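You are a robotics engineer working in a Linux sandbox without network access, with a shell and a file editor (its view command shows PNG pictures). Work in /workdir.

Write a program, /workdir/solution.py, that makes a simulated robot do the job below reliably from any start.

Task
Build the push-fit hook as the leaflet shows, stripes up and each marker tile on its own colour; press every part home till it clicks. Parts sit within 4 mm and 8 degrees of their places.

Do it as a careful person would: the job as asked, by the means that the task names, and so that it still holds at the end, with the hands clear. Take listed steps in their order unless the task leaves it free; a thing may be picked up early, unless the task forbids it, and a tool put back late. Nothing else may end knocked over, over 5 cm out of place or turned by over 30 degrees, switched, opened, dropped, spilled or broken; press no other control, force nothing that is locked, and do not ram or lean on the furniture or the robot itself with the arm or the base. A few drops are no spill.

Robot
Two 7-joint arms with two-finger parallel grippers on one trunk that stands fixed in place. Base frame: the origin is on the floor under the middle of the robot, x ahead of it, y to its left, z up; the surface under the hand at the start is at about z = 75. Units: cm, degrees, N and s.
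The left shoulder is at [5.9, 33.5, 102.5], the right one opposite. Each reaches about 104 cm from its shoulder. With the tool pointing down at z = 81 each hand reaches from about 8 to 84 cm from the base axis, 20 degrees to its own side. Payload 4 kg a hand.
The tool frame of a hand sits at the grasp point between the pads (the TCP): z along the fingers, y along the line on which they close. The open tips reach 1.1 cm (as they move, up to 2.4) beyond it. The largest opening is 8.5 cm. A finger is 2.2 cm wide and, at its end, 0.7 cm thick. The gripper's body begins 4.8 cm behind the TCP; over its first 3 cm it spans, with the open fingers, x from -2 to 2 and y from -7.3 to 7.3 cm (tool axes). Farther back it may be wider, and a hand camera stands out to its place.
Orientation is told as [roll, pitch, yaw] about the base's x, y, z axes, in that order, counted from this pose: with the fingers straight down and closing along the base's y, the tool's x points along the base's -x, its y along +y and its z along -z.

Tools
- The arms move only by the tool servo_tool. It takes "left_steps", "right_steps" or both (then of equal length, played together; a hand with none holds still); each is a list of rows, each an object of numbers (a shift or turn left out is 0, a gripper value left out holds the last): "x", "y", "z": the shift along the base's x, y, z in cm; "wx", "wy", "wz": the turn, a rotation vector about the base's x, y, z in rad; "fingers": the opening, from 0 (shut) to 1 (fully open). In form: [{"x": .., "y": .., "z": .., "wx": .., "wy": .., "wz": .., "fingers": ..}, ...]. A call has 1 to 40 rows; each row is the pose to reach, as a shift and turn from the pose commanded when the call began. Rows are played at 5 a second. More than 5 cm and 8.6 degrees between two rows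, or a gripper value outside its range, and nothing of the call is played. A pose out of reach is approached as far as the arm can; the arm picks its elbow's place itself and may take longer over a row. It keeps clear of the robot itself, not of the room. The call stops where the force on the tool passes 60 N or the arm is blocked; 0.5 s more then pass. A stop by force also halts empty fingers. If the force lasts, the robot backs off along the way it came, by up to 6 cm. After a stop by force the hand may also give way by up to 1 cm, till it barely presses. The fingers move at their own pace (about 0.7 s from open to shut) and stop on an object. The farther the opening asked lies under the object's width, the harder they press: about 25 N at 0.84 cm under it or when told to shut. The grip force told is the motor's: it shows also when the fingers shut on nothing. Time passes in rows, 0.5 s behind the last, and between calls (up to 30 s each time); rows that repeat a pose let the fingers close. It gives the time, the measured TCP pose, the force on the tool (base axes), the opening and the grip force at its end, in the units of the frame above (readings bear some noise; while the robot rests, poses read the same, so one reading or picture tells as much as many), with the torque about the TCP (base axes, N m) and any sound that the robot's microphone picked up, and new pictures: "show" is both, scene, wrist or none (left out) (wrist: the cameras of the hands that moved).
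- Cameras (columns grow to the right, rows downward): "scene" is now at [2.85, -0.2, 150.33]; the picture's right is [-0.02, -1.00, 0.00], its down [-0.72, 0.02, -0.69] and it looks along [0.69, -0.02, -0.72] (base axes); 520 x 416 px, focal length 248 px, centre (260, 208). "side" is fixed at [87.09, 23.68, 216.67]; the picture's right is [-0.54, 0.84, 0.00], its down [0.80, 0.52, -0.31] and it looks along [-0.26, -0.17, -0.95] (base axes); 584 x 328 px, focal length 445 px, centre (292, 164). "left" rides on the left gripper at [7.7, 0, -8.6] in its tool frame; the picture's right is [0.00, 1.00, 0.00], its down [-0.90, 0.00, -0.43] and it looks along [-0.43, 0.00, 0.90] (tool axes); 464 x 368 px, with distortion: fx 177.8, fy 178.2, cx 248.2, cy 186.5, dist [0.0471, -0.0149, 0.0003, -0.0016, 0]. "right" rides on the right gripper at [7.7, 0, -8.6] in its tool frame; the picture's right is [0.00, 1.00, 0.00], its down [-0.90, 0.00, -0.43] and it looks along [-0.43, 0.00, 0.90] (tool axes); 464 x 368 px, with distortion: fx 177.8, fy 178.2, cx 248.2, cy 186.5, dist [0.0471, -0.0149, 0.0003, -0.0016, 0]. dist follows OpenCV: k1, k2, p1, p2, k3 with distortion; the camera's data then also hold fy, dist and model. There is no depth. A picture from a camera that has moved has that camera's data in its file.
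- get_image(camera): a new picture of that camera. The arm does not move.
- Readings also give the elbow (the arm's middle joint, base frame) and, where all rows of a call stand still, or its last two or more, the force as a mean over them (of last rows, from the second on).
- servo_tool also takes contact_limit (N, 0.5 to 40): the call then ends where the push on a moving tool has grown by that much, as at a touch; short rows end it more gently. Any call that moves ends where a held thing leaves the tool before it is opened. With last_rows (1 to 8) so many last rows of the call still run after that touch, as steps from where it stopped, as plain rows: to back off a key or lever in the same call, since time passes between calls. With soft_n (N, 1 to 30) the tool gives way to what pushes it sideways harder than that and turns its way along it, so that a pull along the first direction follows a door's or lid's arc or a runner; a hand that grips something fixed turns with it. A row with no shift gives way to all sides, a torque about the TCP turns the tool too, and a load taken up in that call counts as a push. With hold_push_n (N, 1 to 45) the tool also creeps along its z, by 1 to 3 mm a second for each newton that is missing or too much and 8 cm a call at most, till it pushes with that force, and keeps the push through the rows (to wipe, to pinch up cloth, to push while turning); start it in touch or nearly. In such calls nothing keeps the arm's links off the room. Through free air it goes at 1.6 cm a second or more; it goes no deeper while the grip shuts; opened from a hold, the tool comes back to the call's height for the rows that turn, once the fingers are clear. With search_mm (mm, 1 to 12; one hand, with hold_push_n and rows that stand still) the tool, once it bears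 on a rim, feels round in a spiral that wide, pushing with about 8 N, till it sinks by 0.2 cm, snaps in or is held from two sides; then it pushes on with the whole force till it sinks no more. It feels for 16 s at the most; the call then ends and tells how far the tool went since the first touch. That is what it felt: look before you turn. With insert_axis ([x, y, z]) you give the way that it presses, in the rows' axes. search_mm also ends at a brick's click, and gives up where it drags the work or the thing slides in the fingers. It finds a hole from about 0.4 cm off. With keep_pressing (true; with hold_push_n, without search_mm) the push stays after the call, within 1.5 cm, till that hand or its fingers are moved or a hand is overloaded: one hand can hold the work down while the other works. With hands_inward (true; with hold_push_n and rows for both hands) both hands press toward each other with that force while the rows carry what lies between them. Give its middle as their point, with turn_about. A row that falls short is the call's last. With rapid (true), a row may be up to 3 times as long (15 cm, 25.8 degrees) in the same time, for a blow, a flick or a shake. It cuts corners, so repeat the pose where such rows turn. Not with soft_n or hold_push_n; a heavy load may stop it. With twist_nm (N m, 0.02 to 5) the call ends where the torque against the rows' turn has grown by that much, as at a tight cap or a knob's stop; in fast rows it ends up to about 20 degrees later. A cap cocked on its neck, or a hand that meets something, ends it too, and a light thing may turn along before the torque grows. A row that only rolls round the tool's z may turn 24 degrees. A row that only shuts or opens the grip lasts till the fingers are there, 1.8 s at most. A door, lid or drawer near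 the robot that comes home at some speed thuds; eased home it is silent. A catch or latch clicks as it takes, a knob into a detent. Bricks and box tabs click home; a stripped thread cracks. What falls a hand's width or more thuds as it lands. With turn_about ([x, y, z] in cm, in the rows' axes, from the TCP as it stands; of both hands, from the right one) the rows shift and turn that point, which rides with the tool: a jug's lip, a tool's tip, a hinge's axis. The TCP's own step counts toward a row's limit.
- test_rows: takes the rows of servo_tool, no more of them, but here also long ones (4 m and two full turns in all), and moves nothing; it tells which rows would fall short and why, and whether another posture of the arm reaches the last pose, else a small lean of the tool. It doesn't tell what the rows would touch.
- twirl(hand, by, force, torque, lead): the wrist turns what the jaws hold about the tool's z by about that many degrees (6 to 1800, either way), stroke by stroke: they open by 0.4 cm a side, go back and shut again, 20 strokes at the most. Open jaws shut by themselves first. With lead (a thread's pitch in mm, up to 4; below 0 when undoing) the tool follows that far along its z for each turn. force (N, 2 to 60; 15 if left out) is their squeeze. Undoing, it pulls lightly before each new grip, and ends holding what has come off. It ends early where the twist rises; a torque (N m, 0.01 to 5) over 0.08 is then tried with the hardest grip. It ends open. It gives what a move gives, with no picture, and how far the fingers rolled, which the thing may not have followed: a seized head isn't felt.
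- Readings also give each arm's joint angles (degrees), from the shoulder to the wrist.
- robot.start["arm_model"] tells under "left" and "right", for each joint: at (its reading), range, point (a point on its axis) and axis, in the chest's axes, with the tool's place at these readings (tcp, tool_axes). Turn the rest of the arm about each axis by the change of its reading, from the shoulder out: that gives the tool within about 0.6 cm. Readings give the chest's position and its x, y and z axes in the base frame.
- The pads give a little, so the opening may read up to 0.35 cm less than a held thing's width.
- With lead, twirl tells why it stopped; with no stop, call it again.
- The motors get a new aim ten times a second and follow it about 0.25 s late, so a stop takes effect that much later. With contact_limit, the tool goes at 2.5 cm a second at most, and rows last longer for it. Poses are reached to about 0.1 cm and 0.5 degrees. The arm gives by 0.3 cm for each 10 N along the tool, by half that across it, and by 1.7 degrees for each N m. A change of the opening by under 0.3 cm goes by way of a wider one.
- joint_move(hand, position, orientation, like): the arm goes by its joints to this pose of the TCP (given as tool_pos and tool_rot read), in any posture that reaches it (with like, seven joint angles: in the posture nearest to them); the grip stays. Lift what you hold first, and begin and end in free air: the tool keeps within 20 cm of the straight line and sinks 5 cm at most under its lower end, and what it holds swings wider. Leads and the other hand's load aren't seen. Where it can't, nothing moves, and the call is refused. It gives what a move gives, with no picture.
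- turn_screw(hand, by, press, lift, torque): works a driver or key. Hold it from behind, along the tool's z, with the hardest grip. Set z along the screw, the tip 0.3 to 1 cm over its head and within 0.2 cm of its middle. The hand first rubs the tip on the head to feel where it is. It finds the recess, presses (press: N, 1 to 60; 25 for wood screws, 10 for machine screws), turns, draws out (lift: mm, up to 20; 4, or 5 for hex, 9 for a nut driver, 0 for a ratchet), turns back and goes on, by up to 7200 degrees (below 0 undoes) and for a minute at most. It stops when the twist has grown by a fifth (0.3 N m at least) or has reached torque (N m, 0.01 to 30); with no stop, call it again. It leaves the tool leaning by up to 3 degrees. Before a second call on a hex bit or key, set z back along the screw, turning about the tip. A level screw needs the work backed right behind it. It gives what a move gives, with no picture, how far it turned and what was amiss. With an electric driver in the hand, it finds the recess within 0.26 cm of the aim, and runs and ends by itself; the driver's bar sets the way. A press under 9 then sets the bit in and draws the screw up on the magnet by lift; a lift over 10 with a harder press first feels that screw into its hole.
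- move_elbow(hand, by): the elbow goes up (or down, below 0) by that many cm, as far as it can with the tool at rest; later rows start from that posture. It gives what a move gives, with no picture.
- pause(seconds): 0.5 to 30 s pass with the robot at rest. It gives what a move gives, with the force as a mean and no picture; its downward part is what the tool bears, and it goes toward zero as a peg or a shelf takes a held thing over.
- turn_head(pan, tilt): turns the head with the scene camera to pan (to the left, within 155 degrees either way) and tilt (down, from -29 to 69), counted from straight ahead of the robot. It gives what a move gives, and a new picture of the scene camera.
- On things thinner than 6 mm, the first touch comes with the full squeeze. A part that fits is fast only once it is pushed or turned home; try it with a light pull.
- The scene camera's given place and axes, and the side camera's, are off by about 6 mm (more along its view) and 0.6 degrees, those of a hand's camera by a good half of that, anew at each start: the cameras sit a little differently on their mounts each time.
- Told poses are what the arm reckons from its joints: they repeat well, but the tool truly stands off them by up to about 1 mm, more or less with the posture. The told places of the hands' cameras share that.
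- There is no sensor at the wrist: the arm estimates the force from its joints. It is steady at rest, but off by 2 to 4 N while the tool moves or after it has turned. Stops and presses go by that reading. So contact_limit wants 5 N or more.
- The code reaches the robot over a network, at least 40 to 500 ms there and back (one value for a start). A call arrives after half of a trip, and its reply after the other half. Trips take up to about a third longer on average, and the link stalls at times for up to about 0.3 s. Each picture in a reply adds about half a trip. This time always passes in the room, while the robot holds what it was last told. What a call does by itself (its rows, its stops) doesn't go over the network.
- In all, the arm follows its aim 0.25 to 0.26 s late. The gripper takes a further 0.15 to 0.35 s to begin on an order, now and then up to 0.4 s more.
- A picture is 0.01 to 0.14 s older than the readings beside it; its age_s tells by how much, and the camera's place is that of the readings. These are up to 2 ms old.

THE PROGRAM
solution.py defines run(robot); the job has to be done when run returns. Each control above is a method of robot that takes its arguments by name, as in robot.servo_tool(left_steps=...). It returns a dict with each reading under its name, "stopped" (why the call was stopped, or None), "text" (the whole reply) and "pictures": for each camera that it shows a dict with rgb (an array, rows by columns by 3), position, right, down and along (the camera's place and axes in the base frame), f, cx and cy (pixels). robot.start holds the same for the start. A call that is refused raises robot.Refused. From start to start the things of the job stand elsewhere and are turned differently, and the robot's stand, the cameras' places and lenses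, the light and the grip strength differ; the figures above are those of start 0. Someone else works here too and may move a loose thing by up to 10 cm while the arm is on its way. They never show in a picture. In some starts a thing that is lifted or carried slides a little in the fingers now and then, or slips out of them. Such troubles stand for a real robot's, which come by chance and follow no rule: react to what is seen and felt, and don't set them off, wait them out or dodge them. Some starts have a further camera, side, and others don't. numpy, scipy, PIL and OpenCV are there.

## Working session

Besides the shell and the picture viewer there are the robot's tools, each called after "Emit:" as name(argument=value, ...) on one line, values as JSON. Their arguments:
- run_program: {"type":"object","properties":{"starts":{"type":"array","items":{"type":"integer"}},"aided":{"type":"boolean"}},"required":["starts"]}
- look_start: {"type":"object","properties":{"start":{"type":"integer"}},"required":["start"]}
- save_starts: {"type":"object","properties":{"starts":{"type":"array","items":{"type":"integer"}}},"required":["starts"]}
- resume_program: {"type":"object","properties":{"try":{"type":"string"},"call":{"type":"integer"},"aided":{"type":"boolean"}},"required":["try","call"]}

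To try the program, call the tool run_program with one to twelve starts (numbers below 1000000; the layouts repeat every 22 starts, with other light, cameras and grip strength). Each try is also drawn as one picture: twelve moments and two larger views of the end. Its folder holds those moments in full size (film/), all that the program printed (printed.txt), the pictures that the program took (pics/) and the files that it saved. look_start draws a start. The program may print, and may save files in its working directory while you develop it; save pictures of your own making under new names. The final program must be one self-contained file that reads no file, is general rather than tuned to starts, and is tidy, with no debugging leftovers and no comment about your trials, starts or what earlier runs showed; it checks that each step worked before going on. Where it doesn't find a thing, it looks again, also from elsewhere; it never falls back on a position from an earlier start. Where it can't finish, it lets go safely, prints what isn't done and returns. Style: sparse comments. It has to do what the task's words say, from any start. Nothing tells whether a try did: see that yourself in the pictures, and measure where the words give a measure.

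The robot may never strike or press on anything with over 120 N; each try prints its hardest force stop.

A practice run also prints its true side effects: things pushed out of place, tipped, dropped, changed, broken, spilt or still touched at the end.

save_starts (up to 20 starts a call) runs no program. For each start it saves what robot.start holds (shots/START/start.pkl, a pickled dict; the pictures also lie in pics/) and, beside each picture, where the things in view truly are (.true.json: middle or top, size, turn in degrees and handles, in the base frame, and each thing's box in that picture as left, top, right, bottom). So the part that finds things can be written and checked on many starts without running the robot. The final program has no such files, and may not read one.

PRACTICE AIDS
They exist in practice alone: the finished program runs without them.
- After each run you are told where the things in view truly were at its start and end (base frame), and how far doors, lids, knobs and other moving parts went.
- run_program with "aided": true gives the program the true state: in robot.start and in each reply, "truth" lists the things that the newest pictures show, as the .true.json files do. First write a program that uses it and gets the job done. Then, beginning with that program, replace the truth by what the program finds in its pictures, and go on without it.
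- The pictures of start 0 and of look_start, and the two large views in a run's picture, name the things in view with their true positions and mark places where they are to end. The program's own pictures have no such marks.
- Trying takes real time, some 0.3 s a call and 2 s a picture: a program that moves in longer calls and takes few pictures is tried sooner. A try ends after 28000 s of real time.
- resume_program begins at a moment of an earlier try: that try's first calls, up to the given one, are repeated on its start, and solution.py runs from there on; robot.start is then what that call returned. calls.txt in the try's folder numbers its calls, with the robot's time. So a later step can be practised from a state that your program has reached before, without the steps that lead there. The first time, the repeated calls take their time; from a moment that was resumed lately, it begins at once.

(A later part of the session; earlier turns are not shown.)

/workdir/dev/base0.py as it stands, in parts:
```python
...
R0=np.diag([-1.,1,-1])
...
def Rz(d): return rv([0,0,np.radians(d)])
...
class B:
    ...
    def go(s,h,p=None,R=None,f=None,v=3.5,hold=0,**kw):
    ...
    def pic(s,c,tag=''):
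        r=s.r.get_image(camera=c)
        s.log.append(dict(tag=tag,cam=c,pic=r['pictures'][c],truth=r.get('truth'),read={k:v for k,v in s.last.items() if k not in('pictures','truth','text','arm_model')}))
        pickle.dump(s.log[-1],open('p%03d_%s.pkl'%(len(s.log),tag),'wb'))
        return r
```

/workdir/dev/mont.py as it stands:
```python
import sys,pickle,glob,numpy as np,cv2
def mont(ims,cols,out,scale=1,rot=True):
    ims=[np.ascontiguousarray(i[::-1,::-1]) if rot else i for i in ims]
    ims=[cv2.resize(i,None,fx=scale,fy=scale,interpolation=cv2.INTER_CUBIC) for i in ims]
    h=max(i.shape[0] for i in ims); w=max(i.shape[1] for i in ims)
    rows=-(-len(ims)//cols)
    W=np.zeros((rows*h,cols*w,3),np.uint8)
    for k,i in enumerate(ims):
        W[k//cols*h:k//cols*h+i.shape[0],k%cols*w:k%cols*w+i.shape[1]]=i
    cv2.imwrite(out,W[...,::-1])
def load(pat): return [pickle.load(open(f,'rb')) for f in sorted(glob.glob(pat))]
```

View /workdir/tmp/a.png

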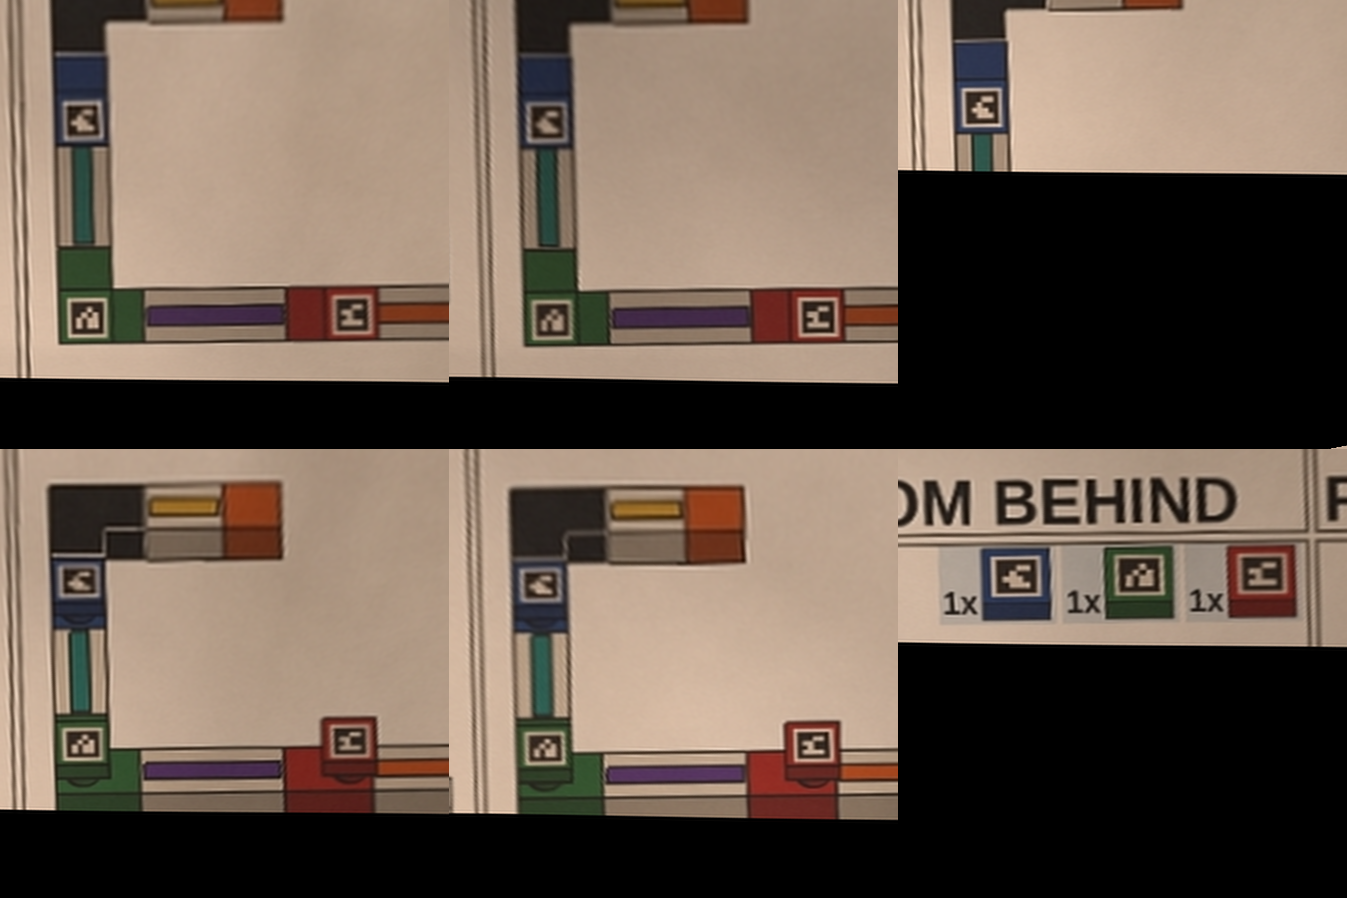

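View /workdir/tmp/b.png

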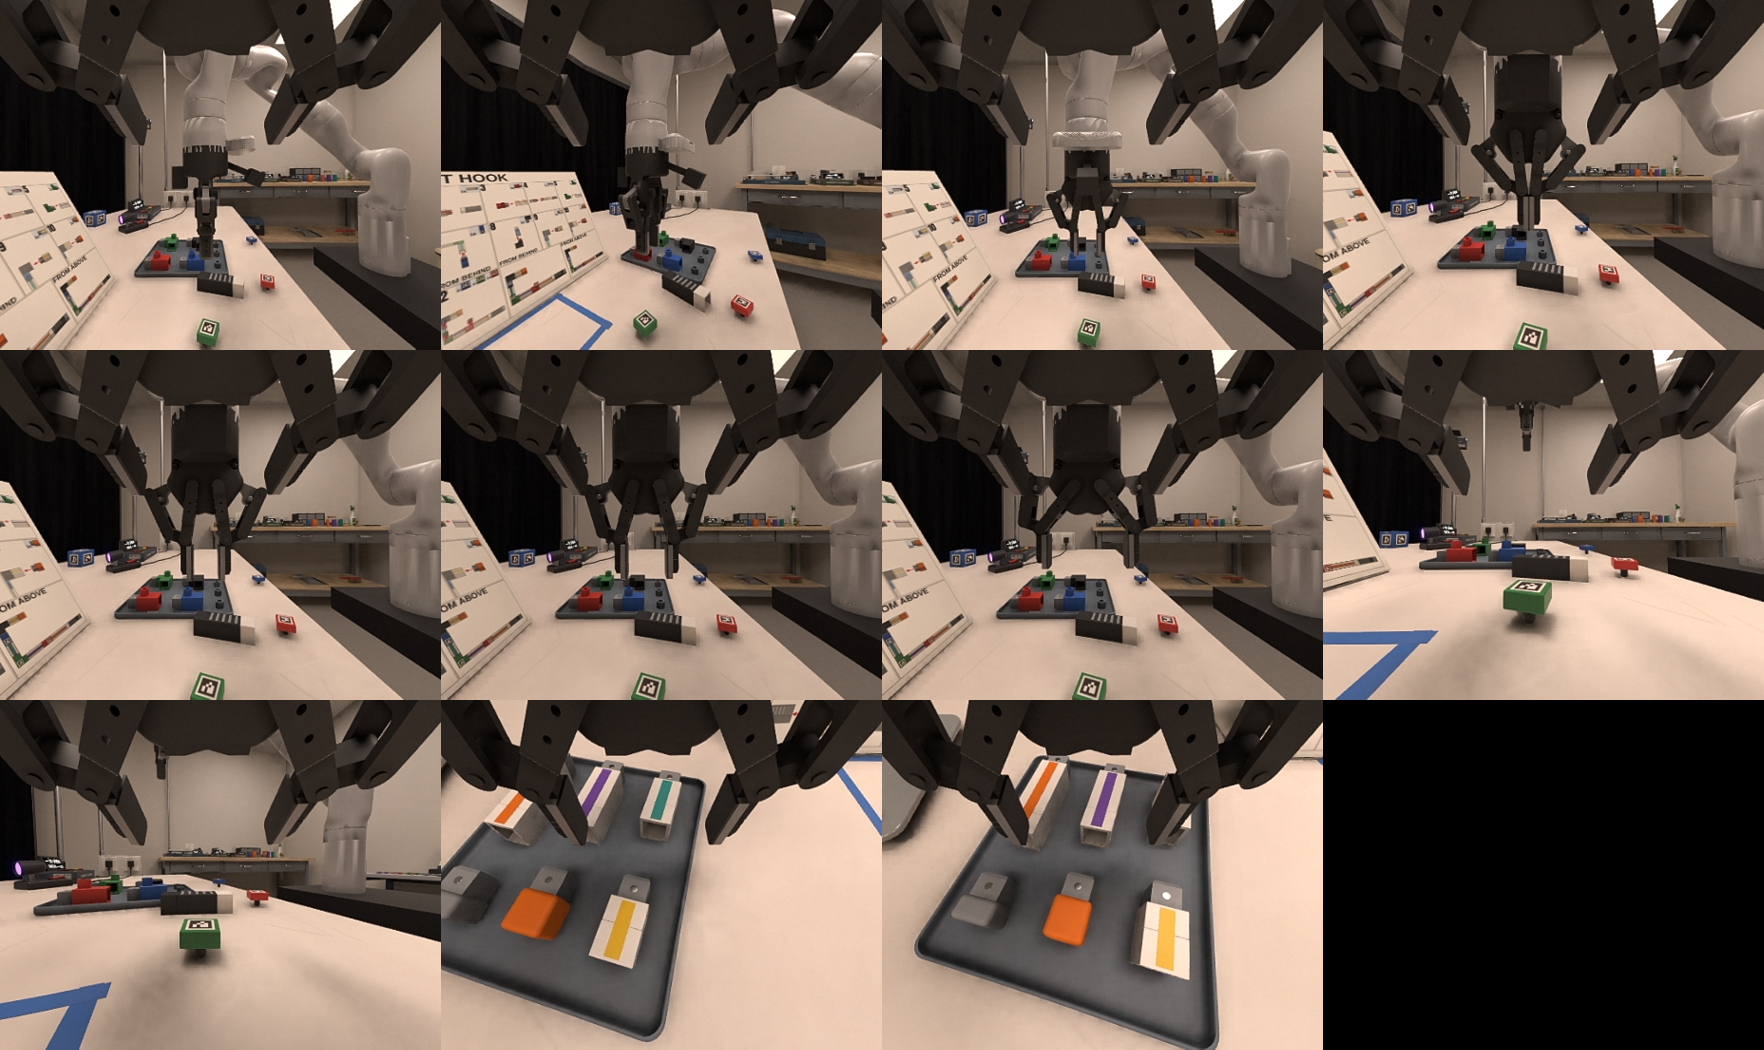

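```bash
cd /workdir; cat >> dev/mont.py <<'EOF'
def Kof(p): return np.array([[p['f'],0,p['cx']],[0,p.get('fy',p['f']),p['cy']],[0,0,1]])
def proj(p,P):
    P=np.array(P,float)
    Q=(P.reshape(-1,3)-p['position'])@np.c_[p['right'],p['down'],p['along']]
    return cv2.projectPoints(Q,np.zeros(3),np.zeros(3),Kof(p),p.get('dist',np.zeros(5)))[0].reshape(P.shape[:-1]+(2,)).astype(np.float32)
def rect(p,c,a,b,w,h,s,grid=1):
    u,v=np.meshgrid(np.arange(-w,w,1/s),np.arange(-h,h,1/s))
    P=np.array(c)+u[...,None]*np.array(a)+v[...,None]*np.array(b)
    m=proj(p,P); I=cv2.remap(p['rgb'],m[...,0],m[...,1],cv2.INTER_CUBIC)
    if grid:
        g=(abs(u/grid-np.round(u/grid))*grid<0.5/s)|(abs(v/grid-np.round(v/grid))*grid<0.5/s)
        I[g]=I[g]*0.6+np.array([0,255,255])*0.4
    return I
EOF
python3 -c "
import sys; sys.path.insert(0,'dev')
from mont import *
A=cv2.imread('tmp/a.png')
L=load('runs/003_start0/p*parts.pkl')
for nm in ['DICT_4X4_50','DICT_5X5_1000','DICT_ARUCO_ORIGINAL','DICT_APRILTAG_16h5','DICT_APRILTAG_25h9']:
    d=cv2.aruco.ArucoDetector(cv2.aruco.getPredefinedDictionary(getattr(cv2.aruco,nm)))
    for im in [A]+[l['pic']['rgb'] for l in (L[0],L[1],L[2],L[-1])]:
        c,i,_=d.detectMarkers(cv2.resize(im,None,fx=3,fy=3,interpolation=cv2.INTER_CUBIC))
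        if i is not None: print(nm,i.ravel(),[(x[0][:2]/3).round().tolist() for x in c])
H=load('runs/004_start0/p*hand.pkl'); P=load('runs/004_start0/p*parts.pkl')
a=np.radians(-16); ax=np.array([np.cos(a),np.sin(a),0]); ay=np.array([-np.sin(a),np.cos(a),0])
a=np.radians(-18); bx=np.array([np.cos(a),np.sin(a),0])
I=[rect(H[0]['pic'],[55,-12,100],[-1,0,0],[0,0,-1],14,14,15,2),rect(H[4]['pic'],[55,-11,96],[-1,0,0],[0,0,-1],10,10,21,1),
 rect(P[1]['pic'],[54.8,-10.4,76],-bx,[0,0,-1],3,3,70,0.5),rect(P[2]['pic'],[54.3,31.1,77.9]+ax,-ay,-ax,3,3,70,.5),
 rect(L[3]['pic'],[58.8,-30.3,79.6],[0,-1,0],[-1,0,0],3,3,70,.5),rect(L[0]['pic'],[51.9,-22,77.8],[-0.242,-0.97,0],[-0.97,0.242,0],6,6,35,1),
 rect(L[-1]['pic'],[41.4,-22.3,77.4],[-0.326,-0.946,0],[-0.946,0.326,0],2,2,105,0),rect(L[1]['pic'],[54.8,-10.4,77.4],[0.309,0.951,0],[0.951,-0.309,0],2,2,105,0)]
mont(I,4,'tmp/b.png',1,rot=False)
"
```

```text
(no output)
```

View /workdir/tmp/b.png

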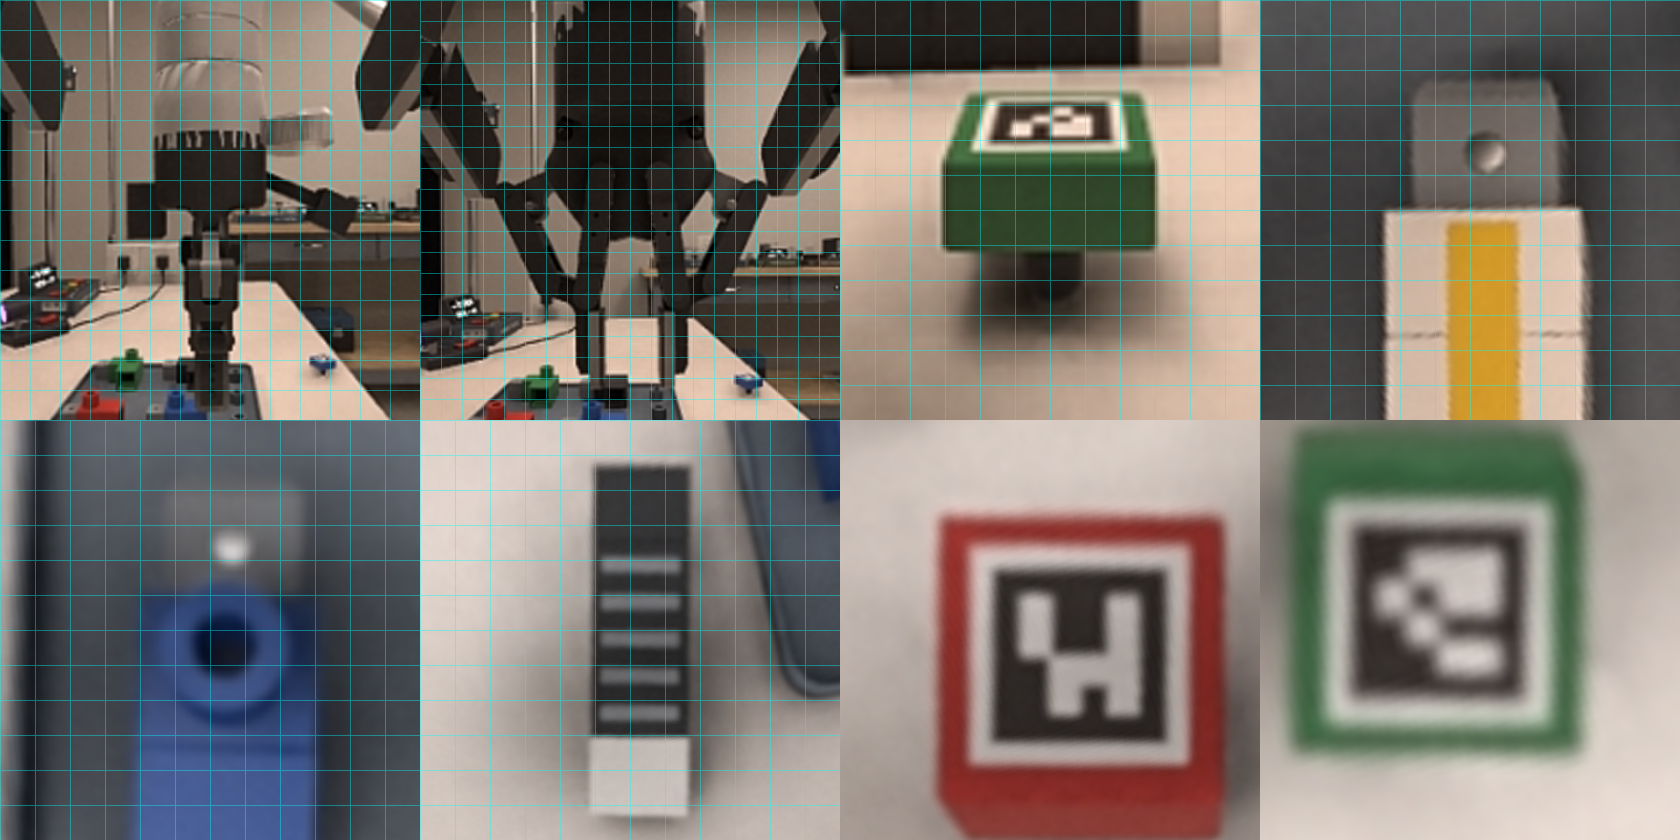

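```bash
cd /workdir
cat >> dev/base0.py <<'EOF'
def T(r,n):
    for t in r['truth']:
        if t['name']==n: return np.array(t['centre']),t['yaw'],t['tilt']
def d2(a): return np.array([np.cos(np.radians(a)),np.sin(np.radians(a)),0])
def st(b,r,tag=''):
    print(tag,*[(h[0],r[h+'_tool_pos'],r[h+'_tool_rot'],r.get(h+'_mean force',r[h+'_wrist_force']),r[h+'_gripper_width'],r[h+'_gripper_force']) for h in('left','right')],r['stopped'],{k:v for k,v in r.items() if not k.startswith(('left','right','chest','head')) and k not in('text','truth','pictures','stopped')})
EOF
cat dev/base0.py - > solution.py <<'EOF'
def run(robot):
    b=B(robot); s=robot.start
    c,y,_=T(s,'tool handle')
    g=c+d2(y)*1.5; g[2]=77.6
    b.go('right',[50,-22,92],Rz(-100)@R0,f=.6)
    b.go('right',g+[0,0,6],Rz(y+180)@R0,hold=2)
    st(b,b.go('right',g,v=1.5,hold=2))
    st(b,b.go('right',f=0,hold=4))
    b.go('right',g+[0,0,5])
    b.go('right',[62,-12,82.6],Rz(90)@R0,v=2)
    st(b,b.go('right',[62,-12,77.6],v=1,hold=2))
    c,y,_=T(s,'orange striped tube')
    g=c-d2(y+90)*2.25; g[2]=78.0
    b.go('left',[60,35,92],Rz(90)@R0,f=.6)
    b.go('left',g+[0,0,6],Rz(y+270)@R0,hold=2)
    st(b,b.go('left',g,v=1.5,hold=2))
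    st(b,b.go('left',f=0,hold=4))
    b.go('left',g+[0,0,5])
    b.go('left',[62,15,82.6],Rz(90)@R0,v=2)
    st(b,b.go('left',[62,15,77.6],v=1,hold=2))
    b.go('left',f=.6,hold=3)
    b.go('left',[62,15,84],v=2)
    b.go('left',R=Rz(180)@R0); b.go('left',R=Rz(270)@R0,hold=2); b.pic('left','a')
    b.go('left',[62,15,77.6],v=1.5,hold=2)
    st(b,b.go('left',f=0,hold=4))
    # socket face at y=-5.5, plug tip 8 ahead of the left tcp
    for yy in [4,3]+list(np.arange(2.6,-1.3,-.2)):
        r=b.go('left',[62,yy,77.6],v=1,hold=3); st(b,r,round(yy,2))
        if yy in(4,3):
            r=b.pic('left','a'); b.pic('right','a'); print(T(r,'tool handle'),T(r,'orange striped tube'))
    r=b.pic('left','a'); b.pic('right','a'); print(T(r,'tool handle'),T(r,'orange striped tube'))
    for yy in np.arange(-1,1.3,.3):
        r=b.go('left',[62,yy,77.6],v=1,hold=3); st(b,r,round(yy,2))
    r=b.pic('left','a'); print(T(r,'tool handle'),T(r,'orange striped tube'))
    print('.'*1500)
EOF
```

```text
(no output)
```

Emit:
run_program(starts=[0], aided=true)

```text
start 0: the program ran to its end; ended at 91 s after 58 calls; force stops 0; side effects: hook handle is still touched; hook pipe orange is still touched; picture: runs/005_start0/film.png
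truly, at the start (base frame, cm): tool handle middle [51.9, -22.0, 76.4], turned -14.0 degrees; orange striped tube middle [67.4, 40.7, 76.8], turned -106.0 degrees; red tee middle [68.2, -30.6, 77.5], turned -92.0 degrees; purple striped tube middle [66.7, 34.3, 76.8], turned -106.0 degrees; green elbow middle [68.0, -42.7, 77.5], turned -92.0 degrees; teal striped tube middle [65.9, 27.8, 76.8], turned -106.0 degrees; blue tee middle [58.8, -30.3, 77.5], turned -92.0 degrees; black elbow middle [58.5, -42.4, 76.8], turned -91.0 degrees; yellow striped tube middle [54.3, 31.1, 76.8], turned -106.0 degrees; orange tip middle [55.6, 37.4, 76.8], turned -106.0 degrees; grey end cap middle [56.2, 43.9, 76.8], turned -106.0 degrees; red marker tile middle [41.4, -22.3, 76.2], turned -109.0 degrees; green marker tile middle [54.8, -10.4, 76.2], turned 72.0 degrees; blue marker tile middle [38.4, -45.9, 76.2], turned -159.0 degrees; tube tray middle [61.3, 35.8, 75.6], turned -106.0 degrees; fittings tray middle [61.1, -37.0, 75.9], turned -92.0 degrees
truly, at the end (base frame, cm): tool handle middle [62.0, -10.5, 76.4], turned -90.0 degrees; orange striped tube middle [61.9, -1.7, 76.4], turned -180.0 degrees; red tee middle [68.2, -30.6, 77.5], turned -92.0 degrees; purple striped tube middle [66.7, 34.3, 76.8], turned -106.0 degrees; green elbow middle [68.0, -42.7, 77.5], turned -92.0 degrees; teal striped tube middle [65.9, 27.8, 76.8], turned -106.0 degrees; blue tee middle [58.8, -30.3, 77.5], turned -92.0 degrees; black elbow middle [58.5, -42.4, 76.8], turned -91.0 degrees; yellow striped tube middle [54.3, 31.1, 76.8], turned -106.0 degrees; orange tip middle [55.6, 37.4, 76.8], turned -106.0 degrees; grey end cap middle [56.2, 43.9, 76.8], turned -106.0 degrees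; red marker tile middle [41.4, -22.3, 76.2], turned -109.0 degrees; green marker tile middle [54.8, -10.4, 76.2], turned 72.0 degrees; blue marker tile middle [38.4, -45.9, 76.2], turned -159.0 degrees; push-fit hook leaflet middle [85.4, -4.6, 88.3], turned -88.0 degrees; fittings tray middle [61.1, -37.0, 75.9], turned -92.0 degrees
truly, parts that move: table scale tare button slides from 0 (shut) to 2 (open) mm: -0 at the start, -0 to -0 on the way, -0 at the end
.45, 2.66, 2.16]
left_wrist_torque: [0.05, -0.26, 0.05]
left_gripper_width: 2.81
left_gripper_force: 24.6
left_joint angles: [42.0, 62.8, 29.6, 57.1, -28.1, 66.4, -105.5]
left_elbow: [34.3, 8.3, 121.4]
right_tool_pos: [61.96, -12.0, 77.62]
right_tool_rot: [-0.2, 0.3, 90.1]
right_wrist_force: [-1.1, -4.2, 0.5]
right_mean force: [-1.07, -3.85, 0.45]
right_wrist_torque: [0.14, 0.32, -0.01]
right_gripper_width: 2.81
right_gripper_force: 24.7
right_joint angles: [28.9, 54.9, 16.6, 71.8, -16.0, 55.4, -99.8]
right_elbow: [36.5, -16.8, 126.5]
left joints allow a turn about the tool's z of: [320.0, -80.0]
chest position: [0.0, 0.0, 102.48]
chest axes: [[1.0, 0.0, 0.0], [0.0, 1.0, 0.0], [0.0, 0.0, 1.0]]
head pan, tilt: [-1.4, 46.0]
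1.1 ('l', [61.91, 0.55, 77.6], [0.1, 0.5, -89.8], [-0.45, 2.66, 2.16], 2.81, 24.6) ('r', [61.96, -12.0, 77.62], [-0.2, 0.3, 90.1], [-1.07, -3.85, 0.45], 2.81, 24.7) None {'clock': 90.9}
(array([ 62. , -10.5,  76.4]), -90.0, 0) (array([61.9, -1.7, 76.4]), -180.0, 90)
............................................................................................................................................................................................................................................................................................................................................................................................................................................................................................................................................................................................................................................................................................................................................................................................................................................................................................................................................................................................................................................................................................................................................................................................................................................................................................................................................................................................................................................................................................................................................................
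```

```bash
cd /workdir; cut -c1-260 runs/005*/printed.txt | tr -d "'," 
```

```text
 (l [51.43 17.5 101.93] [0.0 0.0 -0.1] [-0.47 -1.03 -0.22] 8.51 0.2) (r [53.37 -22.38 77.59] [-0.2 -0.2 166.2] [0.64 -2.69 0.88] 5.11 0.0) None {clock: 8.8}
 (l [51.43 17.5 101.92] [0.0 0.0 0.0] [-0.75 -1.41 0.09] 8.51 0.0) (r [53.37 -22.38 77.62] [-0.2 -0.2 166.2] [0.24 -2.68 1.06] 2.81 24.8) None {clock: 11.1}
 (l [51.43 17.5 101.92] [0.0 0.0 0.0] [0.15 -0.45 0.2] 8.51 0.2) (r [61.96 -11.98 77.62] [-0.2 0.0 90.0] [-1.0 -1.52 -1.26] 2.81 24.8) None {clock: 16.9}
 (l [65.26 41.36 77.95] [0.2 -0.1 164.0] [-3.01 1.06 1.5] 5.11 0.0) (r [61.95 -11.98 77.62] [-0.2 0.0 90.0] [-0.2 -2.07 -0.56] 2.81 24.9) None {clock: 24.8}
 (l [65.27 41.36 77.99] [0.1 -0.1 164.0] [-3.26 1.14 1.18] 2.81 24.7) (r [61.95 -11.97 77.62] [-0.2 0.0 90.0] [-0.04 -2.09 -0.42] 2.81 25.4) None {clock: 27.0}
 (l [61.96 15.0 77.6] [0.0 0.0 90.1] [-3.65 2.02 1.23] 2.81 25.0) (r [61.95 -11.97 77.62] [-0.2 0.0 90.0] [-0.08 -2.12 -0.69] 2.81 24.6) None {clock: 33.5}
 (l [61.99 15.05 77.6] [0.2 -0.2 -90.1] [-2.4 2.9 1.92] 2.81 25.0) (r [61.95 -11.97 77.61] [-0.2 0.0 90.0] [0.35 -1.97 -1.02] 2.81 24.7) None {clock: 47.6}
4 (l [61.99 3.95 77.6] [0.2 -0.1 -90.1] [-2.17 2.4 0.99] 2.81 24.6) (r [61.94 -11.97 77.61] [-0.2 0.0 90.0] [0.27 -2.32 -1.15] 2.81 24.7) None {clock: 51.0}
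(array([ 62.  -10.5  76.4]) -90.0 0) (array([62.   1.7 76.4]) 180.0 90)
3 (l [62.0 3.0 77.59] [0.2 -0.1 -90.1] [-3.09 3.41 1.72] 2.81 25.0) (r [61.95 -11.98 77.62] [-0.2 0.0 90.1] [0.4 -2.46 -0.88] 2.81 24.1) None {clock: 52.8}
(array([ 62.  -10.5  76.4]) -90.0 0) (array([62.   0.7 76.4]) 180.0 90)
2.6 (l [62.03 2.61 77.58] [0.2 -0.1 -90.1] [-2.46 2.76 0.52] 2.81 25.2) (r [61.94 -11.97 77.62] [-0.2 0.0 90.0] [0.49 -2.17 -0.81] 2.81 24.8) None {clock: 54.6}
2.4 (l [62.0 2.39 77.59] [0.2 -0.1 -90.1] [-2.15 2.52 0.19] 2.81 24.8) (r [61.94 -11.97 77.61] [-0.2 0.0 90.0] [0.29 -1.99 -0.97] 2.81 24.1) None {clock: 56.0}
2.2 (l [61.98 2.18 77.59] [0.2 -0.1 -90.1] [-2.15 2.38 -0.1] 2.81 24.5) (r [61.95 -11.98 77.62] [-0.2 0.0 90.0] [0.23 -2.1 -0.89] 2.81 24.9) None {clock: 57.4}
2.0 (l [61.99 1.97 77.6] [0.2 -0.1 -90.1] [-2.03 0.77 0.37] 2.81 24.8) (r [61.95 -11.97 77.62] [-0.2 0.0 90.0] [0.31 -2.1 -0.81] 2.81 24.5) None {clock: 58.8}
1.8 (l [62.0 1.78 77.59] [0.2 -0.1 -90.1] [-1.52 2.19 0.01] 2.81 24.9) (r [61.95 -11.97 77.62] [-0.2 0.0 90.0] [0.37 -2.0 -0.79] 2.81 24.5) None {clock: 60.3}
1.6 (l [61.99 1.6 77.58] [0.1 -0.1 -90.1] [-0.86 2.31 0.89] 2.81 25.6) (r [61.95 -11.97 77.61] [-0.2 0.0 90.0] [0.33 -1.95 -0.83] 2.81 24.7) None {clock: 61.7}
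1.4 (l [61.97 1.38 77.58] [0.1 -0.1 -90.1] [-1.15 1.84 1.88] 2.81 24.5) (r [61.95 -11.97 77.61] [-0.2 0.0 90.0] [0.33 -2.07 -0.93] 2.81 25.4) None {clock: 63.1}
1.2 (l [61.98 1.25 77.61] [0.1 -0.1 -90.1] [-2.73 1.0 1.4] 2.81 24.7) (r [61.95 -11.97 77.61] [-0.2 0.0 90.0] [0.19 -1.91 -0.98] 2.81 24.9) None {clock: 64.5}
1.0 (l [61.97 1.0 77.6] [0.2 -0.1 -90.1] [-2.4 1.5 1.91] 2.81 24.8) (r [61.95 -11.97 77.61] [-0.2 0.0 90.0] [0.19 -2.05 -0.85] 2.81 24.5) None {clock: 65.9}
0.8 (l [61.97 0.82 77.58] [0.2 -0.1 -90.1] [-1.16 2.63 2.14] 2.81 24.5) (r [61.95 -11.97 77.61] [-0.2 0.0 90.0] [0.0 -2.06 -0.9] 2.81 24.5) None {clock: 67.4}
0.6 (l [61.97 0.65 77.59] [0.2 -0.1 -90.1] [-0.56 4.28 1.53] 2.81 25.3) (r [61.95 -12.02 77.62] [-0.2 0.0 90.0] [-0.26 -2.88 -0.96] 2.81 24.4) None {clock: 68.8}
0.4 (l [62.0 0.59 77.6] [0.1 -0.1 -90.0] [-1.41 5.42 2.35] 2.81 24.5) (r [61.97 -12.09 77.61] [-0.2 0.1 90.0] [-0.52 -4.41 -1.39] 2.81 24.2) None {clock: 70.2}
0.2 (l [62.03 0.4 77.6] [0.1 -0.1 -90.1] [-1.77 6.08 1.94] 2.81 24.6) (r [62.0 -12.17 77.61] [-0.2 0.0 90.0] [0.22 -5.25 -1.74] 2.81 25.0) None {clock: 71.6 heard: snap}
-0.0 (l [62.07 0.34 77.58] [0.1 -0.1 -90.1] [-2.0 7.67 3.45] 2.81 25.0) (r [62.05 -12.25 77.62] [-0.2 0.1 89.9] [0.51 -6.21 -0.73] 2.81 25.3) None {clock: 73.0}
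-0.2 (l [62.06 0.27 77.59] [0.1 0.0 -90.1] [-1.22 8.67 3.45] 2.81 24.5) (r [62.05 -12.3 77.62] [-0.2 0.1 90.0] [0.84 -8.16 0.11] 2.81 24.8) None {clock: 74.5}
!! left [62.  -0.4 77.6] 0.59841457201509 clock: 75.9
left_tool_pos: [62.1 0.19 77.6]
left_tool_rot: [0.1 0.0 -90.1]
left_wrist_force: [-3.1 9.9 2.4]
left_mean force: [-3.08 9.84 2.17]
left_wrist_torque: [-0.21 0.12 -0.5]
left_gripper_width: 2.81
left_gripper_force: 24.9
left_joint angles: [41.8 63.1 29.4 56.4 -28.5 66.6 -105.3]
left_elbow: [34.49 8.4 121.32]
right_tool_pos: [62.07 -12.39 77.63]
right_tool_rot: [-0.2 0.1 89.9]
right_wrist_force: [1.4 -8.6 0.5]
right_mean force: [1.48 -8.57 0.48]
right_wrist_torque: [0.47 0.27 0.26]
right_gripper_width: 2.81
right_gripper_force: 24.9
right_joint angles: [28.3 54.8 16.4 72.0 -16.2 55.3 -99.4]
right_elbow: [36.62 -17.1 126.61]
left joints allow a turn about the tools z of: [320.0 -80.0]
chest position: [0.0 0.0 102.48]
chest axes: [[1.0 0.0 0.0001] [0.0 1.0 0.0] [-0.0001 0.0 1.0]]
head pan tilt: [-1.4 46.0]
-0.4 (l [62.1 0.19 77.6] [0.1 0.0 -90.1] [-3.08 9.84 2.17] 2.81 24.9) (r [62.07 -12.39 77.63] [-0.2 0.1 89.9] [1.48 -8.57 0.48] 2.81 24.9) None {clock: 75.9}
-0.6 (l [62.13 -0.22 77.6] [0.0 0.5 -89.9] [-1.57 15.55 2.43] 2.81 25.0) (r [62.13 -12.76 77.61] [-0.2 0.1 90.0] [1.42 -11.92 1.93] 2.81 24.7) None {clock: 77.3}
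!! left [62.  -0.8 77.6] 0.5093132631298769 clock: 78.7
left_tool_pos: [62.17 -0.32 77.59]
left_tool_rot: [0.0 0.6 -89.9]
left_wrist_force: [-3.0 16.3 4.3]
left_mean force: [-2.73 16.51 3.15]
left_wrist_torque: [-0.22 0.25 -0.47]
left_gripper_width: 2.81
left_gripper_force: 24.8
left_joint angles: [42.1 63.9 29.7 54.5 -28.1 67.9 -106.6]
left_elbow: [34.5 8.01 120.69]
right_tool_pos: [62.13 -12.86 77.64]
right_tool_rot: [-0.2 0.2 89.9]
right_wrist_force: [2.2 -13.0 0.3]
right_mean force: [2.13 -13.08 1.04]
right_wrist_torque: [0.37 0.2 0.31]
right_gripper_width: 2.81
right_gripper_force: 24.6
right_joint angles: [28.0 54.8 16.5 72.2 -16.1 55.1 -99.1]
right_elbow: [36.69 -17.3 126.6]
left joints allow a turn about the tools z of: [10.0 0.0]
chest position: [-0.01 0.0 102.48]
chest axes: [[1.0 0.0 0.0001] [0.0 1.0 0.0] [-0.0001 0.0 1.0]]
head pan tilt: [-1.4 46.0]
-0.8 (l [62.17 -0.32 77.59] [0.0 0.6 -89.9] [-2.73 16.51 3.15] 2.81 24.8) (r [62.13 -12.86 77.64] [-0.2 0.2 89.9] [2.13 -13.08 1.04] 2.81 24.6) None {clock: 78.7}
!! left [62.  -1.  77.6] 0.6816157275180822 clock: 79.5
left_tool_pos: [62.17 -0.34 77.59]
left_tool_rot: [0.0 0.6 -89.9]
left_wrist_force: [-1.7 15.4 2.0]
left_wrist_torque: [-0.25 0.04 -0.32]
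left_gripper_width: 2.81
left_gripper_force: 24.8
left_joint angles: [42.2 63.9 29.7 54.5 -28.1 67.9 -106.7]
left_elbow: [34.5 8.01 120.69]
left hand out of reach approached as far as the arm can: row 1 (row 1: the arm would meet the other arm; short by 0.7 cm and 0.0 degrees)
right_tool_pos: [62.13 -12.87 77.64]
right_tool_rot: [-0.2 0.3 89.9]
right_wrist_force: [1.4 -13.6 1.4]
right_wrist_torque: [0.57 0.42 0.18]
right_gripper_width: 2.81
right_gripper_force: 25.3
right_joint angles: [28.0 54.8 16.5 72.2 -16.0 55.2 -99.1]
right_elbow: [36.69 -17.3 126.6]
left joints allow a turn about the tools z of: [10.0 0.0]
chest position: [-0.01 0.0 102.48]
chest axes: [[1.0 0.0 0.0001] [0.0 1.0 0.0] [-0.0001 0.0 1.0]]
head pan tilt: [-1.4 46.0]
-1.0 (l [62.17 -0.34 77.59] [0.0 0.6 -89.9] [-1.7 15.4 2.0] 2.81 24.8) (r [62.13 -12.87 77.64] [-0.2 0.3 89.9] [1.4 -13.6 1.4] 2.81 25.3) None {clock: 79.5}
!! left [62.  -1.2 77.6] 0.8668909966079968 clock: 80.4
left_tool_pos: [62.17 -0.35 77.59]
left_tool_rot: [0.0 0.7 -89.9]
left_wrist_force: [-3.2 15.6 4.3]
left_wrist_torque: [-0.23 0.07 -0.45]
left_gripper_width: 2.81
left_gripper_force: 24.6
left_joint angles: [42.2 63.9 29.7 54.5 -28.1 68.0 -106.7]
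left_elbow: [34.5 8.01 120.69]
left hand out of reach approached as far as the arm can: row 1 (row 1: the arm would meet the other arm; short by 0.9 cm and 0.0 degrees)
right_tool_pos: [62.13 -12.88 77.64]
right_tool_rot: [-0.2 0.3 89.9]
right_wrist_force: [1.9 -12.2 -0.6]
right_wrist_torque: [0.25 0.17 0.19]
right_gripper_width: 2.81
right_gripper_force: 24.7
right_joint angles: [28.1 54.8 16.6 72.2 -16.0 55.2 -99.2]
right_elbow: [36.69 -17.3 126.6]
left joints allow a turn about the tools z of: [10.0 0.0]
chest position: [-0.01 0.0 102.48]
chest axes: [[1.0 0.0 0.0001] [0.0 1.0 0.0] [-0.0001 0.0 1.0]]
head pan tilt: [-1.4 46.0]
-1.2 (l [62.17 -0.35 77.59] [0.0 0.7 -89.9] [-3.2 15.6 4.3] 2.81 24.6) (r [62.13 -12.88 77.64] [-0.2 0.3 89.9] [1.9 -12.2 -0.6] 2.81 24.7) None {clock: 80.4}
(array([ 62.2 -11.4  76.4]) -90.0 0) (array([62.2 -2.6 76.4]) 180.0 90)
!! left [62.  -1.  77.6] 0.6622688275919383 clock: 81.6
left_tool_pos: [62.17 -0.36 77.59]
left_tool_rot: [0.0 0.7 -89.9]
left_wrist_force: [-3.3 14.6 4.7]
left_wrist_torque: [-0.14 0.06 -0.45]
left_gripper_width: 2.81
left_gripper_force: 25.3
left_joint angles: [42.2 63.9 29.8 54.4 -28.1 68.0 -106.7]
left_elbow: [34.5 8.01 120.69]
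left hand out of reach approached as far as the arm can: row 1 (row 1: the arm would meet the other arm; short by 0.7 cm and 0.0 degrees)
right_tool_pos: [62.14 -12.89 77.63]
right_tool_rot: [-0.2 0.4 89.9]
right_wrist_force: [0.6 -12.1 -0.7]
right_wrist_torque: [0.16 -0.05 0.14]
right_gripper_width: 2.81
right_gripper_force: 24.2
right_joint angles: [28.1 54.8 16.6 72.2 -16.0 55.2 -99.2]
right_elbow: [36.69 -17.3 126.6]
left joints allow a turn about the tools z of: [10.0 0.0]
chest position: [-0.01 0.0 102.48]
chest axes: [[1.0 0.0 0.0001] [0.0 1.0 0.0] [-0.0001 0.0 1.0]]
head pan tilt: [-1.4 46.0]
-1.0 (l [62.17 -0.36 77.59] [0.0 0.7 -89.9] [-3.3 14.6 4.7] 2.81 25.3) (r [62.14 -12.89 77.63] [-0.2 0.4 89.9] [0.6 -12.1 -0.7] 2.81 24.2) None {clock: 81.6}
-0.7 (l [62.17 -0.36 77.59] [0.0 0.7 -89.9] [-2.2 15.4 4.4] 2.81 25.1) (r [62.13 -12.89 77.64] [-0.2 0.4 89.8] [0.8 -12.3 -0.6] 2.81 24.4) None {clock: 82.4}
-0.4 (l [62.13 -0.25 77.58] [0.0 0.7 -89.8] [-0.71 12.35 3.71] 2.81 25.0) (r [62.13 -12.8 77.61] [-0.2 0.4 89.9] [-0.12 -11.75 0.56] 2.81 24.3) None {clock: 83.8}
-0.1 (l [62.05 -0.08 77.6] [0.0 0.7 -89.8] [-0.8 9.1 3.0] 2.81 25.0) (r [62.07 -12.63 77.62] [-0.2 0.4 89.9] [-0.44 -10.19 0.67] 2.81 24.5) None {clock: 85.2}
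0.2 (l [62.01 0.11 77.59] [0.0 0.7 -89.8] [-0.81 7.69 2.03] 2.81 24.2) (r [62.04 -12.43 77.62] [-0.2 0.4 90.0] [0.0 -7.6 0.45] 2.81 24.7) None {clock: 86.7}
0.5 (l [62.01 0.28 77.59] [0.1 0.6 -89.8] [-1.24 5.29 2.38] 2.81 24.5) (r [62.02 -12.27 77.61] [-0.2 0.4 89.9] [0.64 -5.96 0.47] 2.81 25.3) None {clock: 88.1}
0.8 (l [61.98 0.4 77.6] [0.1 0.6 -89.8] [-1.06 4.64 1.92] 2.81 24.9) (r [61.99 -12.13 77.63] [-0.2 0.4 90.0] [0.13 -5.38 0.71] 2.81 25.0) None {clock: 89.5}
!! left [62.   1.1 77.6] 0.557314991723712 clock: 90.9
left_tool_pos: [61.91 0.55 77.6]
left_tool_rot: [0.1 0.5 -89.8]
left_wrist_force: [-1.2 3.4 2.7]
left_mean force: [-0.45 2.66 2.16]
left_wrist_torque: [0.05 -0.26 0.05]
left_gripper_width: 2.81
left_gripper_force: 24.6
left_joint angles: [42.0 62.8 29.6 57.1 -28.1 66.4 -105.5]
left_elbow: [34.3 8.3 121.4]
right_tool_pos: [61.96 -12.0 77.62]
right_tool_rot: [-0.2 0.3 90.1]
right_wrist_force: [-1.1 -4.2 0.5]
right_mean force: [-1.07 -3.85 0.45]
right_wrist_torque: [0.14 0.32 -0.01]
right_gripper_width: 2.81
right_gripper_force: 24.7
right_joint angles: [28.9 54.9 16.6 71.8 -16.0 55.4 -99.8]
right_elbow: [36.5 -16.8 126.5]
left joints allow a turn about the tools z of: [320.0 -80.0]
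chest position: [0.0 0.0 102.48]
chest axes: [[1.0 0.0 0.0] [0.0 1.0 0.0] [0.0 0.0 1.0]]
head pan tilt: [-1.4 46.0]
1.1 (l [61.91 0.55 77.6] [0.1 0.5 -89.8] [-0.45 2.66 2.16] 2.81 24.6) (r [61.96 -12.0 77.62] [-0.2 0.3 90.1] [-1.07 -3.85 0.45] 2.81 24.7) None {clock: 90.9}
(array([ 62.  -10.5  76.4]) -90.0 0) (array([61.9 -1.7 76.4]) -180.0 90)
....................................................................................................................................................................................................................................................................
```

```bash
cd /workdir
mkdir -p src; cat > src/a_geom.py <<'EOF'
"""Builds the push-fit hook flat on the table: one hand holds the work, the other slides each part home."""
import itertools

import cv2
import numpy as np
from scipy import ndimage
from scipy.spatial.transform import Rotation

TABLE = 75.0
HANDS = ("left", "right")
SIDE = {"left": 1, "right": -1}
OTHER = {"left": "right", "right": "left"}
X, Y, Z = np.eye(3)


class Stuck(Exception):
    """The job cannot go on."""


# ---------------------------------------------------------------- poses (4 x 4, cm and degrees)

def shift(x=0.0, y=0.0, z=0.0):
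    T = np.eye(4)
    T[:3, 3] = x, y, z
    return T


def spin(rotvec):
    T = np.eye(4)
    T[:3, :3] = cv2.Rodrigues(np.array(rotvec, float))[0]
    return T


def turn(axis, degrees):
    return spin(axis * np.radians(degrees))


def inv(T):
    return np.linalg.inv(T)


def apply(T, points):
    return points @ T[:3, :3].T + T[:3, 3]


def unit(v):
    return v / np.maximum(np.linalg.norm(v, axis=-1, keepdims=True), 1e-9)


def wrap(degrees):
    return (degrees + 180) % 360 - 180


def heading(T):
    return np.degrees(np.arctan2(-T[0, 1], T[1, 1]))


def rotvec_between(A, B):
    return Rotation.from_matrix(B[:3, :3] @ A[:3, :3].T).as_rotvec()


def apart(A, B):
    return np.linalg.norm(A[:3, 3] - B[:3, 3]), np.degrees(np.linalg.norm(rotvec_between(A, B)))


def flat_pose(x, y, z, yaw):
    return shift(x, y, z) @ turn(Z, yaw)


TOOL_DOWN = turn(Y, 180)


def hand_pose(position, yaw=0.0, pitch=0.0):
    return flat_pose(*position, yaw) @ turn(Y, pitch) @ TOOL_DOWN

EOF
cat > dev/arm0.py <<'EOF'
UPPER_ARM, FOREARM, HAND_LENGTH = 42.1, 31.4, 31.0


def arm_points(hand, T, swivel=25.0):
    shoulder = np.array([6.0, 33.2 * SIDE[hand], 102.5])
    wrist = T[:3, 3] - HAND_LENGTH * T[:3, 2]
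    span = np.linalg.norm(wrist - shoulder)
    along = (wrist - shoulder) / span
    out = unit(np.array([-along[1], along[0], 0.0]))
    up = np.cross(along, out)
    a = min((span ** 2 + UPPER_ARM ** 2 - FOREARM ** 2) / (2 * span), UPPER_ARM - 0.01)
    s = np.radians(swivel) * SIDE[hand]
    elbow = shoulder + a * along + np.sqrt(UPPER_ARM ** 2 - a * a) * (np.cos(s) * up + np.sin(s) * out)
    return shoulder, elbow, wrist


def posture(hand, T, swivel=25.0):
    shoulder, elbow, wrist = arm_points(hand, T, swivel)
    links = [Z, unit(elbow - shoulder), unit(wrist - elbow), T[:3, 2]]
    hinges = [unit(np.cross(a, b)) for a, b in zip(links, links[1:])]
    bends = [np.arccos(np.clip(a @ b, -1, 1)) for a, b in zip(links, links[1:])]
    rolls = [np.arctan2(np.cross(a, b) @ axis, a @ b) * SIDE[hand]
             for a, b, axis in zip([Y] + hinges, hinges + [-T[:3, 1]], [-Z] + links[1:])]
    return np.degrees([rolls[0], bends[0], rolls[1], bends[1], rolls[2], bends[2], rolls[3]])

import pickle
class Arms:
    def __init__(s,robot):
        s.robot=robot; s.last=dict(robot.start); s.aim={h:s.pose(h) for h in HANDS}; s.n=0; s.truth={}; s.note(robot.start); s.log=[]
    def pose(s,h):
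        T=shift(*s.last[h+'_tool_pos']); T[:3,:3]=Rotation.from_euler('xyz',s.last[h+'_tool_rot'],degrees=True).as_matrix(); return T@TOOL_DOWN
    def note(s,r):
        s.last.update(r)
        for t in r.get('truth') or []: s.truth[t['name']]=t
        return r
    def move(s,goals,**kw):
        n=1
        for h,T in goals.items():
            d,a=apart(s.aim[h],T); n=max(n,int(np.ceil(max(d/4,a/8))))
        steps={}
        for h,T in goals.items():
            v=np.r_[T[:3,3]-s.aim[h][:3,3],rotvec_between(s.aim[h],T)]
            steps[h+'_steps']=[dict(zip(('x','y','z','wx','wy','wz'),map(float,v*min(1,i/n)))) for i in range(1,n+2)]
        r=s.note(s.robot.servo_tool(**steps,**kw))
        for h,T in goals.items():
            s.aim[h]=T
            if r['stopped'] or apart(T,s.pose(h))[0]>.5: print('!!',h,apart(T,s.pose(h)),r['stopped']); s.aim[h]=s.pose(h)
        return r
    def swing(s,h,T):
        q=posture(h,T); t=s.last['clock']; q0=s.last[h+'_joint angles']
        try:
            r=s.note(s.robot.joint_move(hand=h,position=T[:3,3].tolist(),orientation=Rotation.from_matrix((T@inv(TOOL_DOWN))[:3,:3]).as_euler('xyz',degrees=True).tolist(),like=q.tolist()))
        except s.robot.Refused as e:
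            print('refused',h,T[:3,3],q.round(),e); return
        s.aim[h]=T
        print('jm',h,'%.1fs'%(r['clock']-t),'dq',abs(q-q0).max().round(),q.round(),(r[h+'_joint angles']-q).round(),np.round(apart(T,s.pose(h)),2),r['stopped'])
    def pic(s,h,tag):
        r=s.note(s.robot.get_image(camera=h)); s.n+=1
        p=dict(r['pictures'][h]); 
        s.log.append(dict(tag=tag,cam=h,pic=p,truth=dict(s.truth),read={k:v for k,v in s.last.items() if k not in('pictures','truth','text','arm_model')}))
        return r
EOF
cat src/a_geom.py dev/arm0.py - > solution.py <<'EOF'
def run(robot):
    a=Arms(robot)
    for h in HANDS: print(posture(h,a.pose(h)).round(),a.last[h+'_joint angles'])
    for x,y,yaw,pitch in((48,12,0,-12),(48,24,0,-12),(52,14,90,0),(52,42,90,0)):
        a.move({h:hand_pose([x,y*SIDE[h],102],yaw*SIDE[h],pitch) for h in HANDS})
        for h in HANDS: r=a.pic(h,'survey')
    print(list(r))
    C=lambda n:np.array(a.truth[n]['centre'])
    c={'left':C('orange tip')*.5+C('purple striped tube')*.5,'right':C('red tee')*.5+C('black elbow')*.5}
    for yaw,z,pitch in((90,92,0),(180,88,15),(35,87,-10)):
        a.move({h:shift(c[h][0],c[h][1],z)@turn(Y,-8)@hand_pose([0,0,0],yaw*SIDE[h],pitch) for h in HANDS})
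        for h in HANDS: a.pic(h,'calib')
    a.swing('left',hand_pose([45,35,95],120))
    for n in('tool handle','red marker tile','green marker tile','blue marker tile'):
        p=C(n); h='left' if p[1]>3 else 'right'
        a.swing(h,hand_pose([p[0],p[1],85],np.random.uniform(40,200)*SIDE[h])); a.pic(h,n)
        if h=='left': a.swing('left',hand_pose([45,35,95],120))
        elif n=='tool handle' : a.swing('right',hand_pose([45,-35,95],-120))
    f=c['right']
    a.swing('right',hand_pose([f[0]+10,f[1]+32,103],0,-50)); a.pic('right','leaf')
    print([(n,t['centre'],t['yaw'],t['size']) for n,t in a.truth.items() if 'leaf' in n or 'tray' in n])
    pickle.dump(a.log,open('log.pkl','wb'))
EOF
```

```text
(no output)
```

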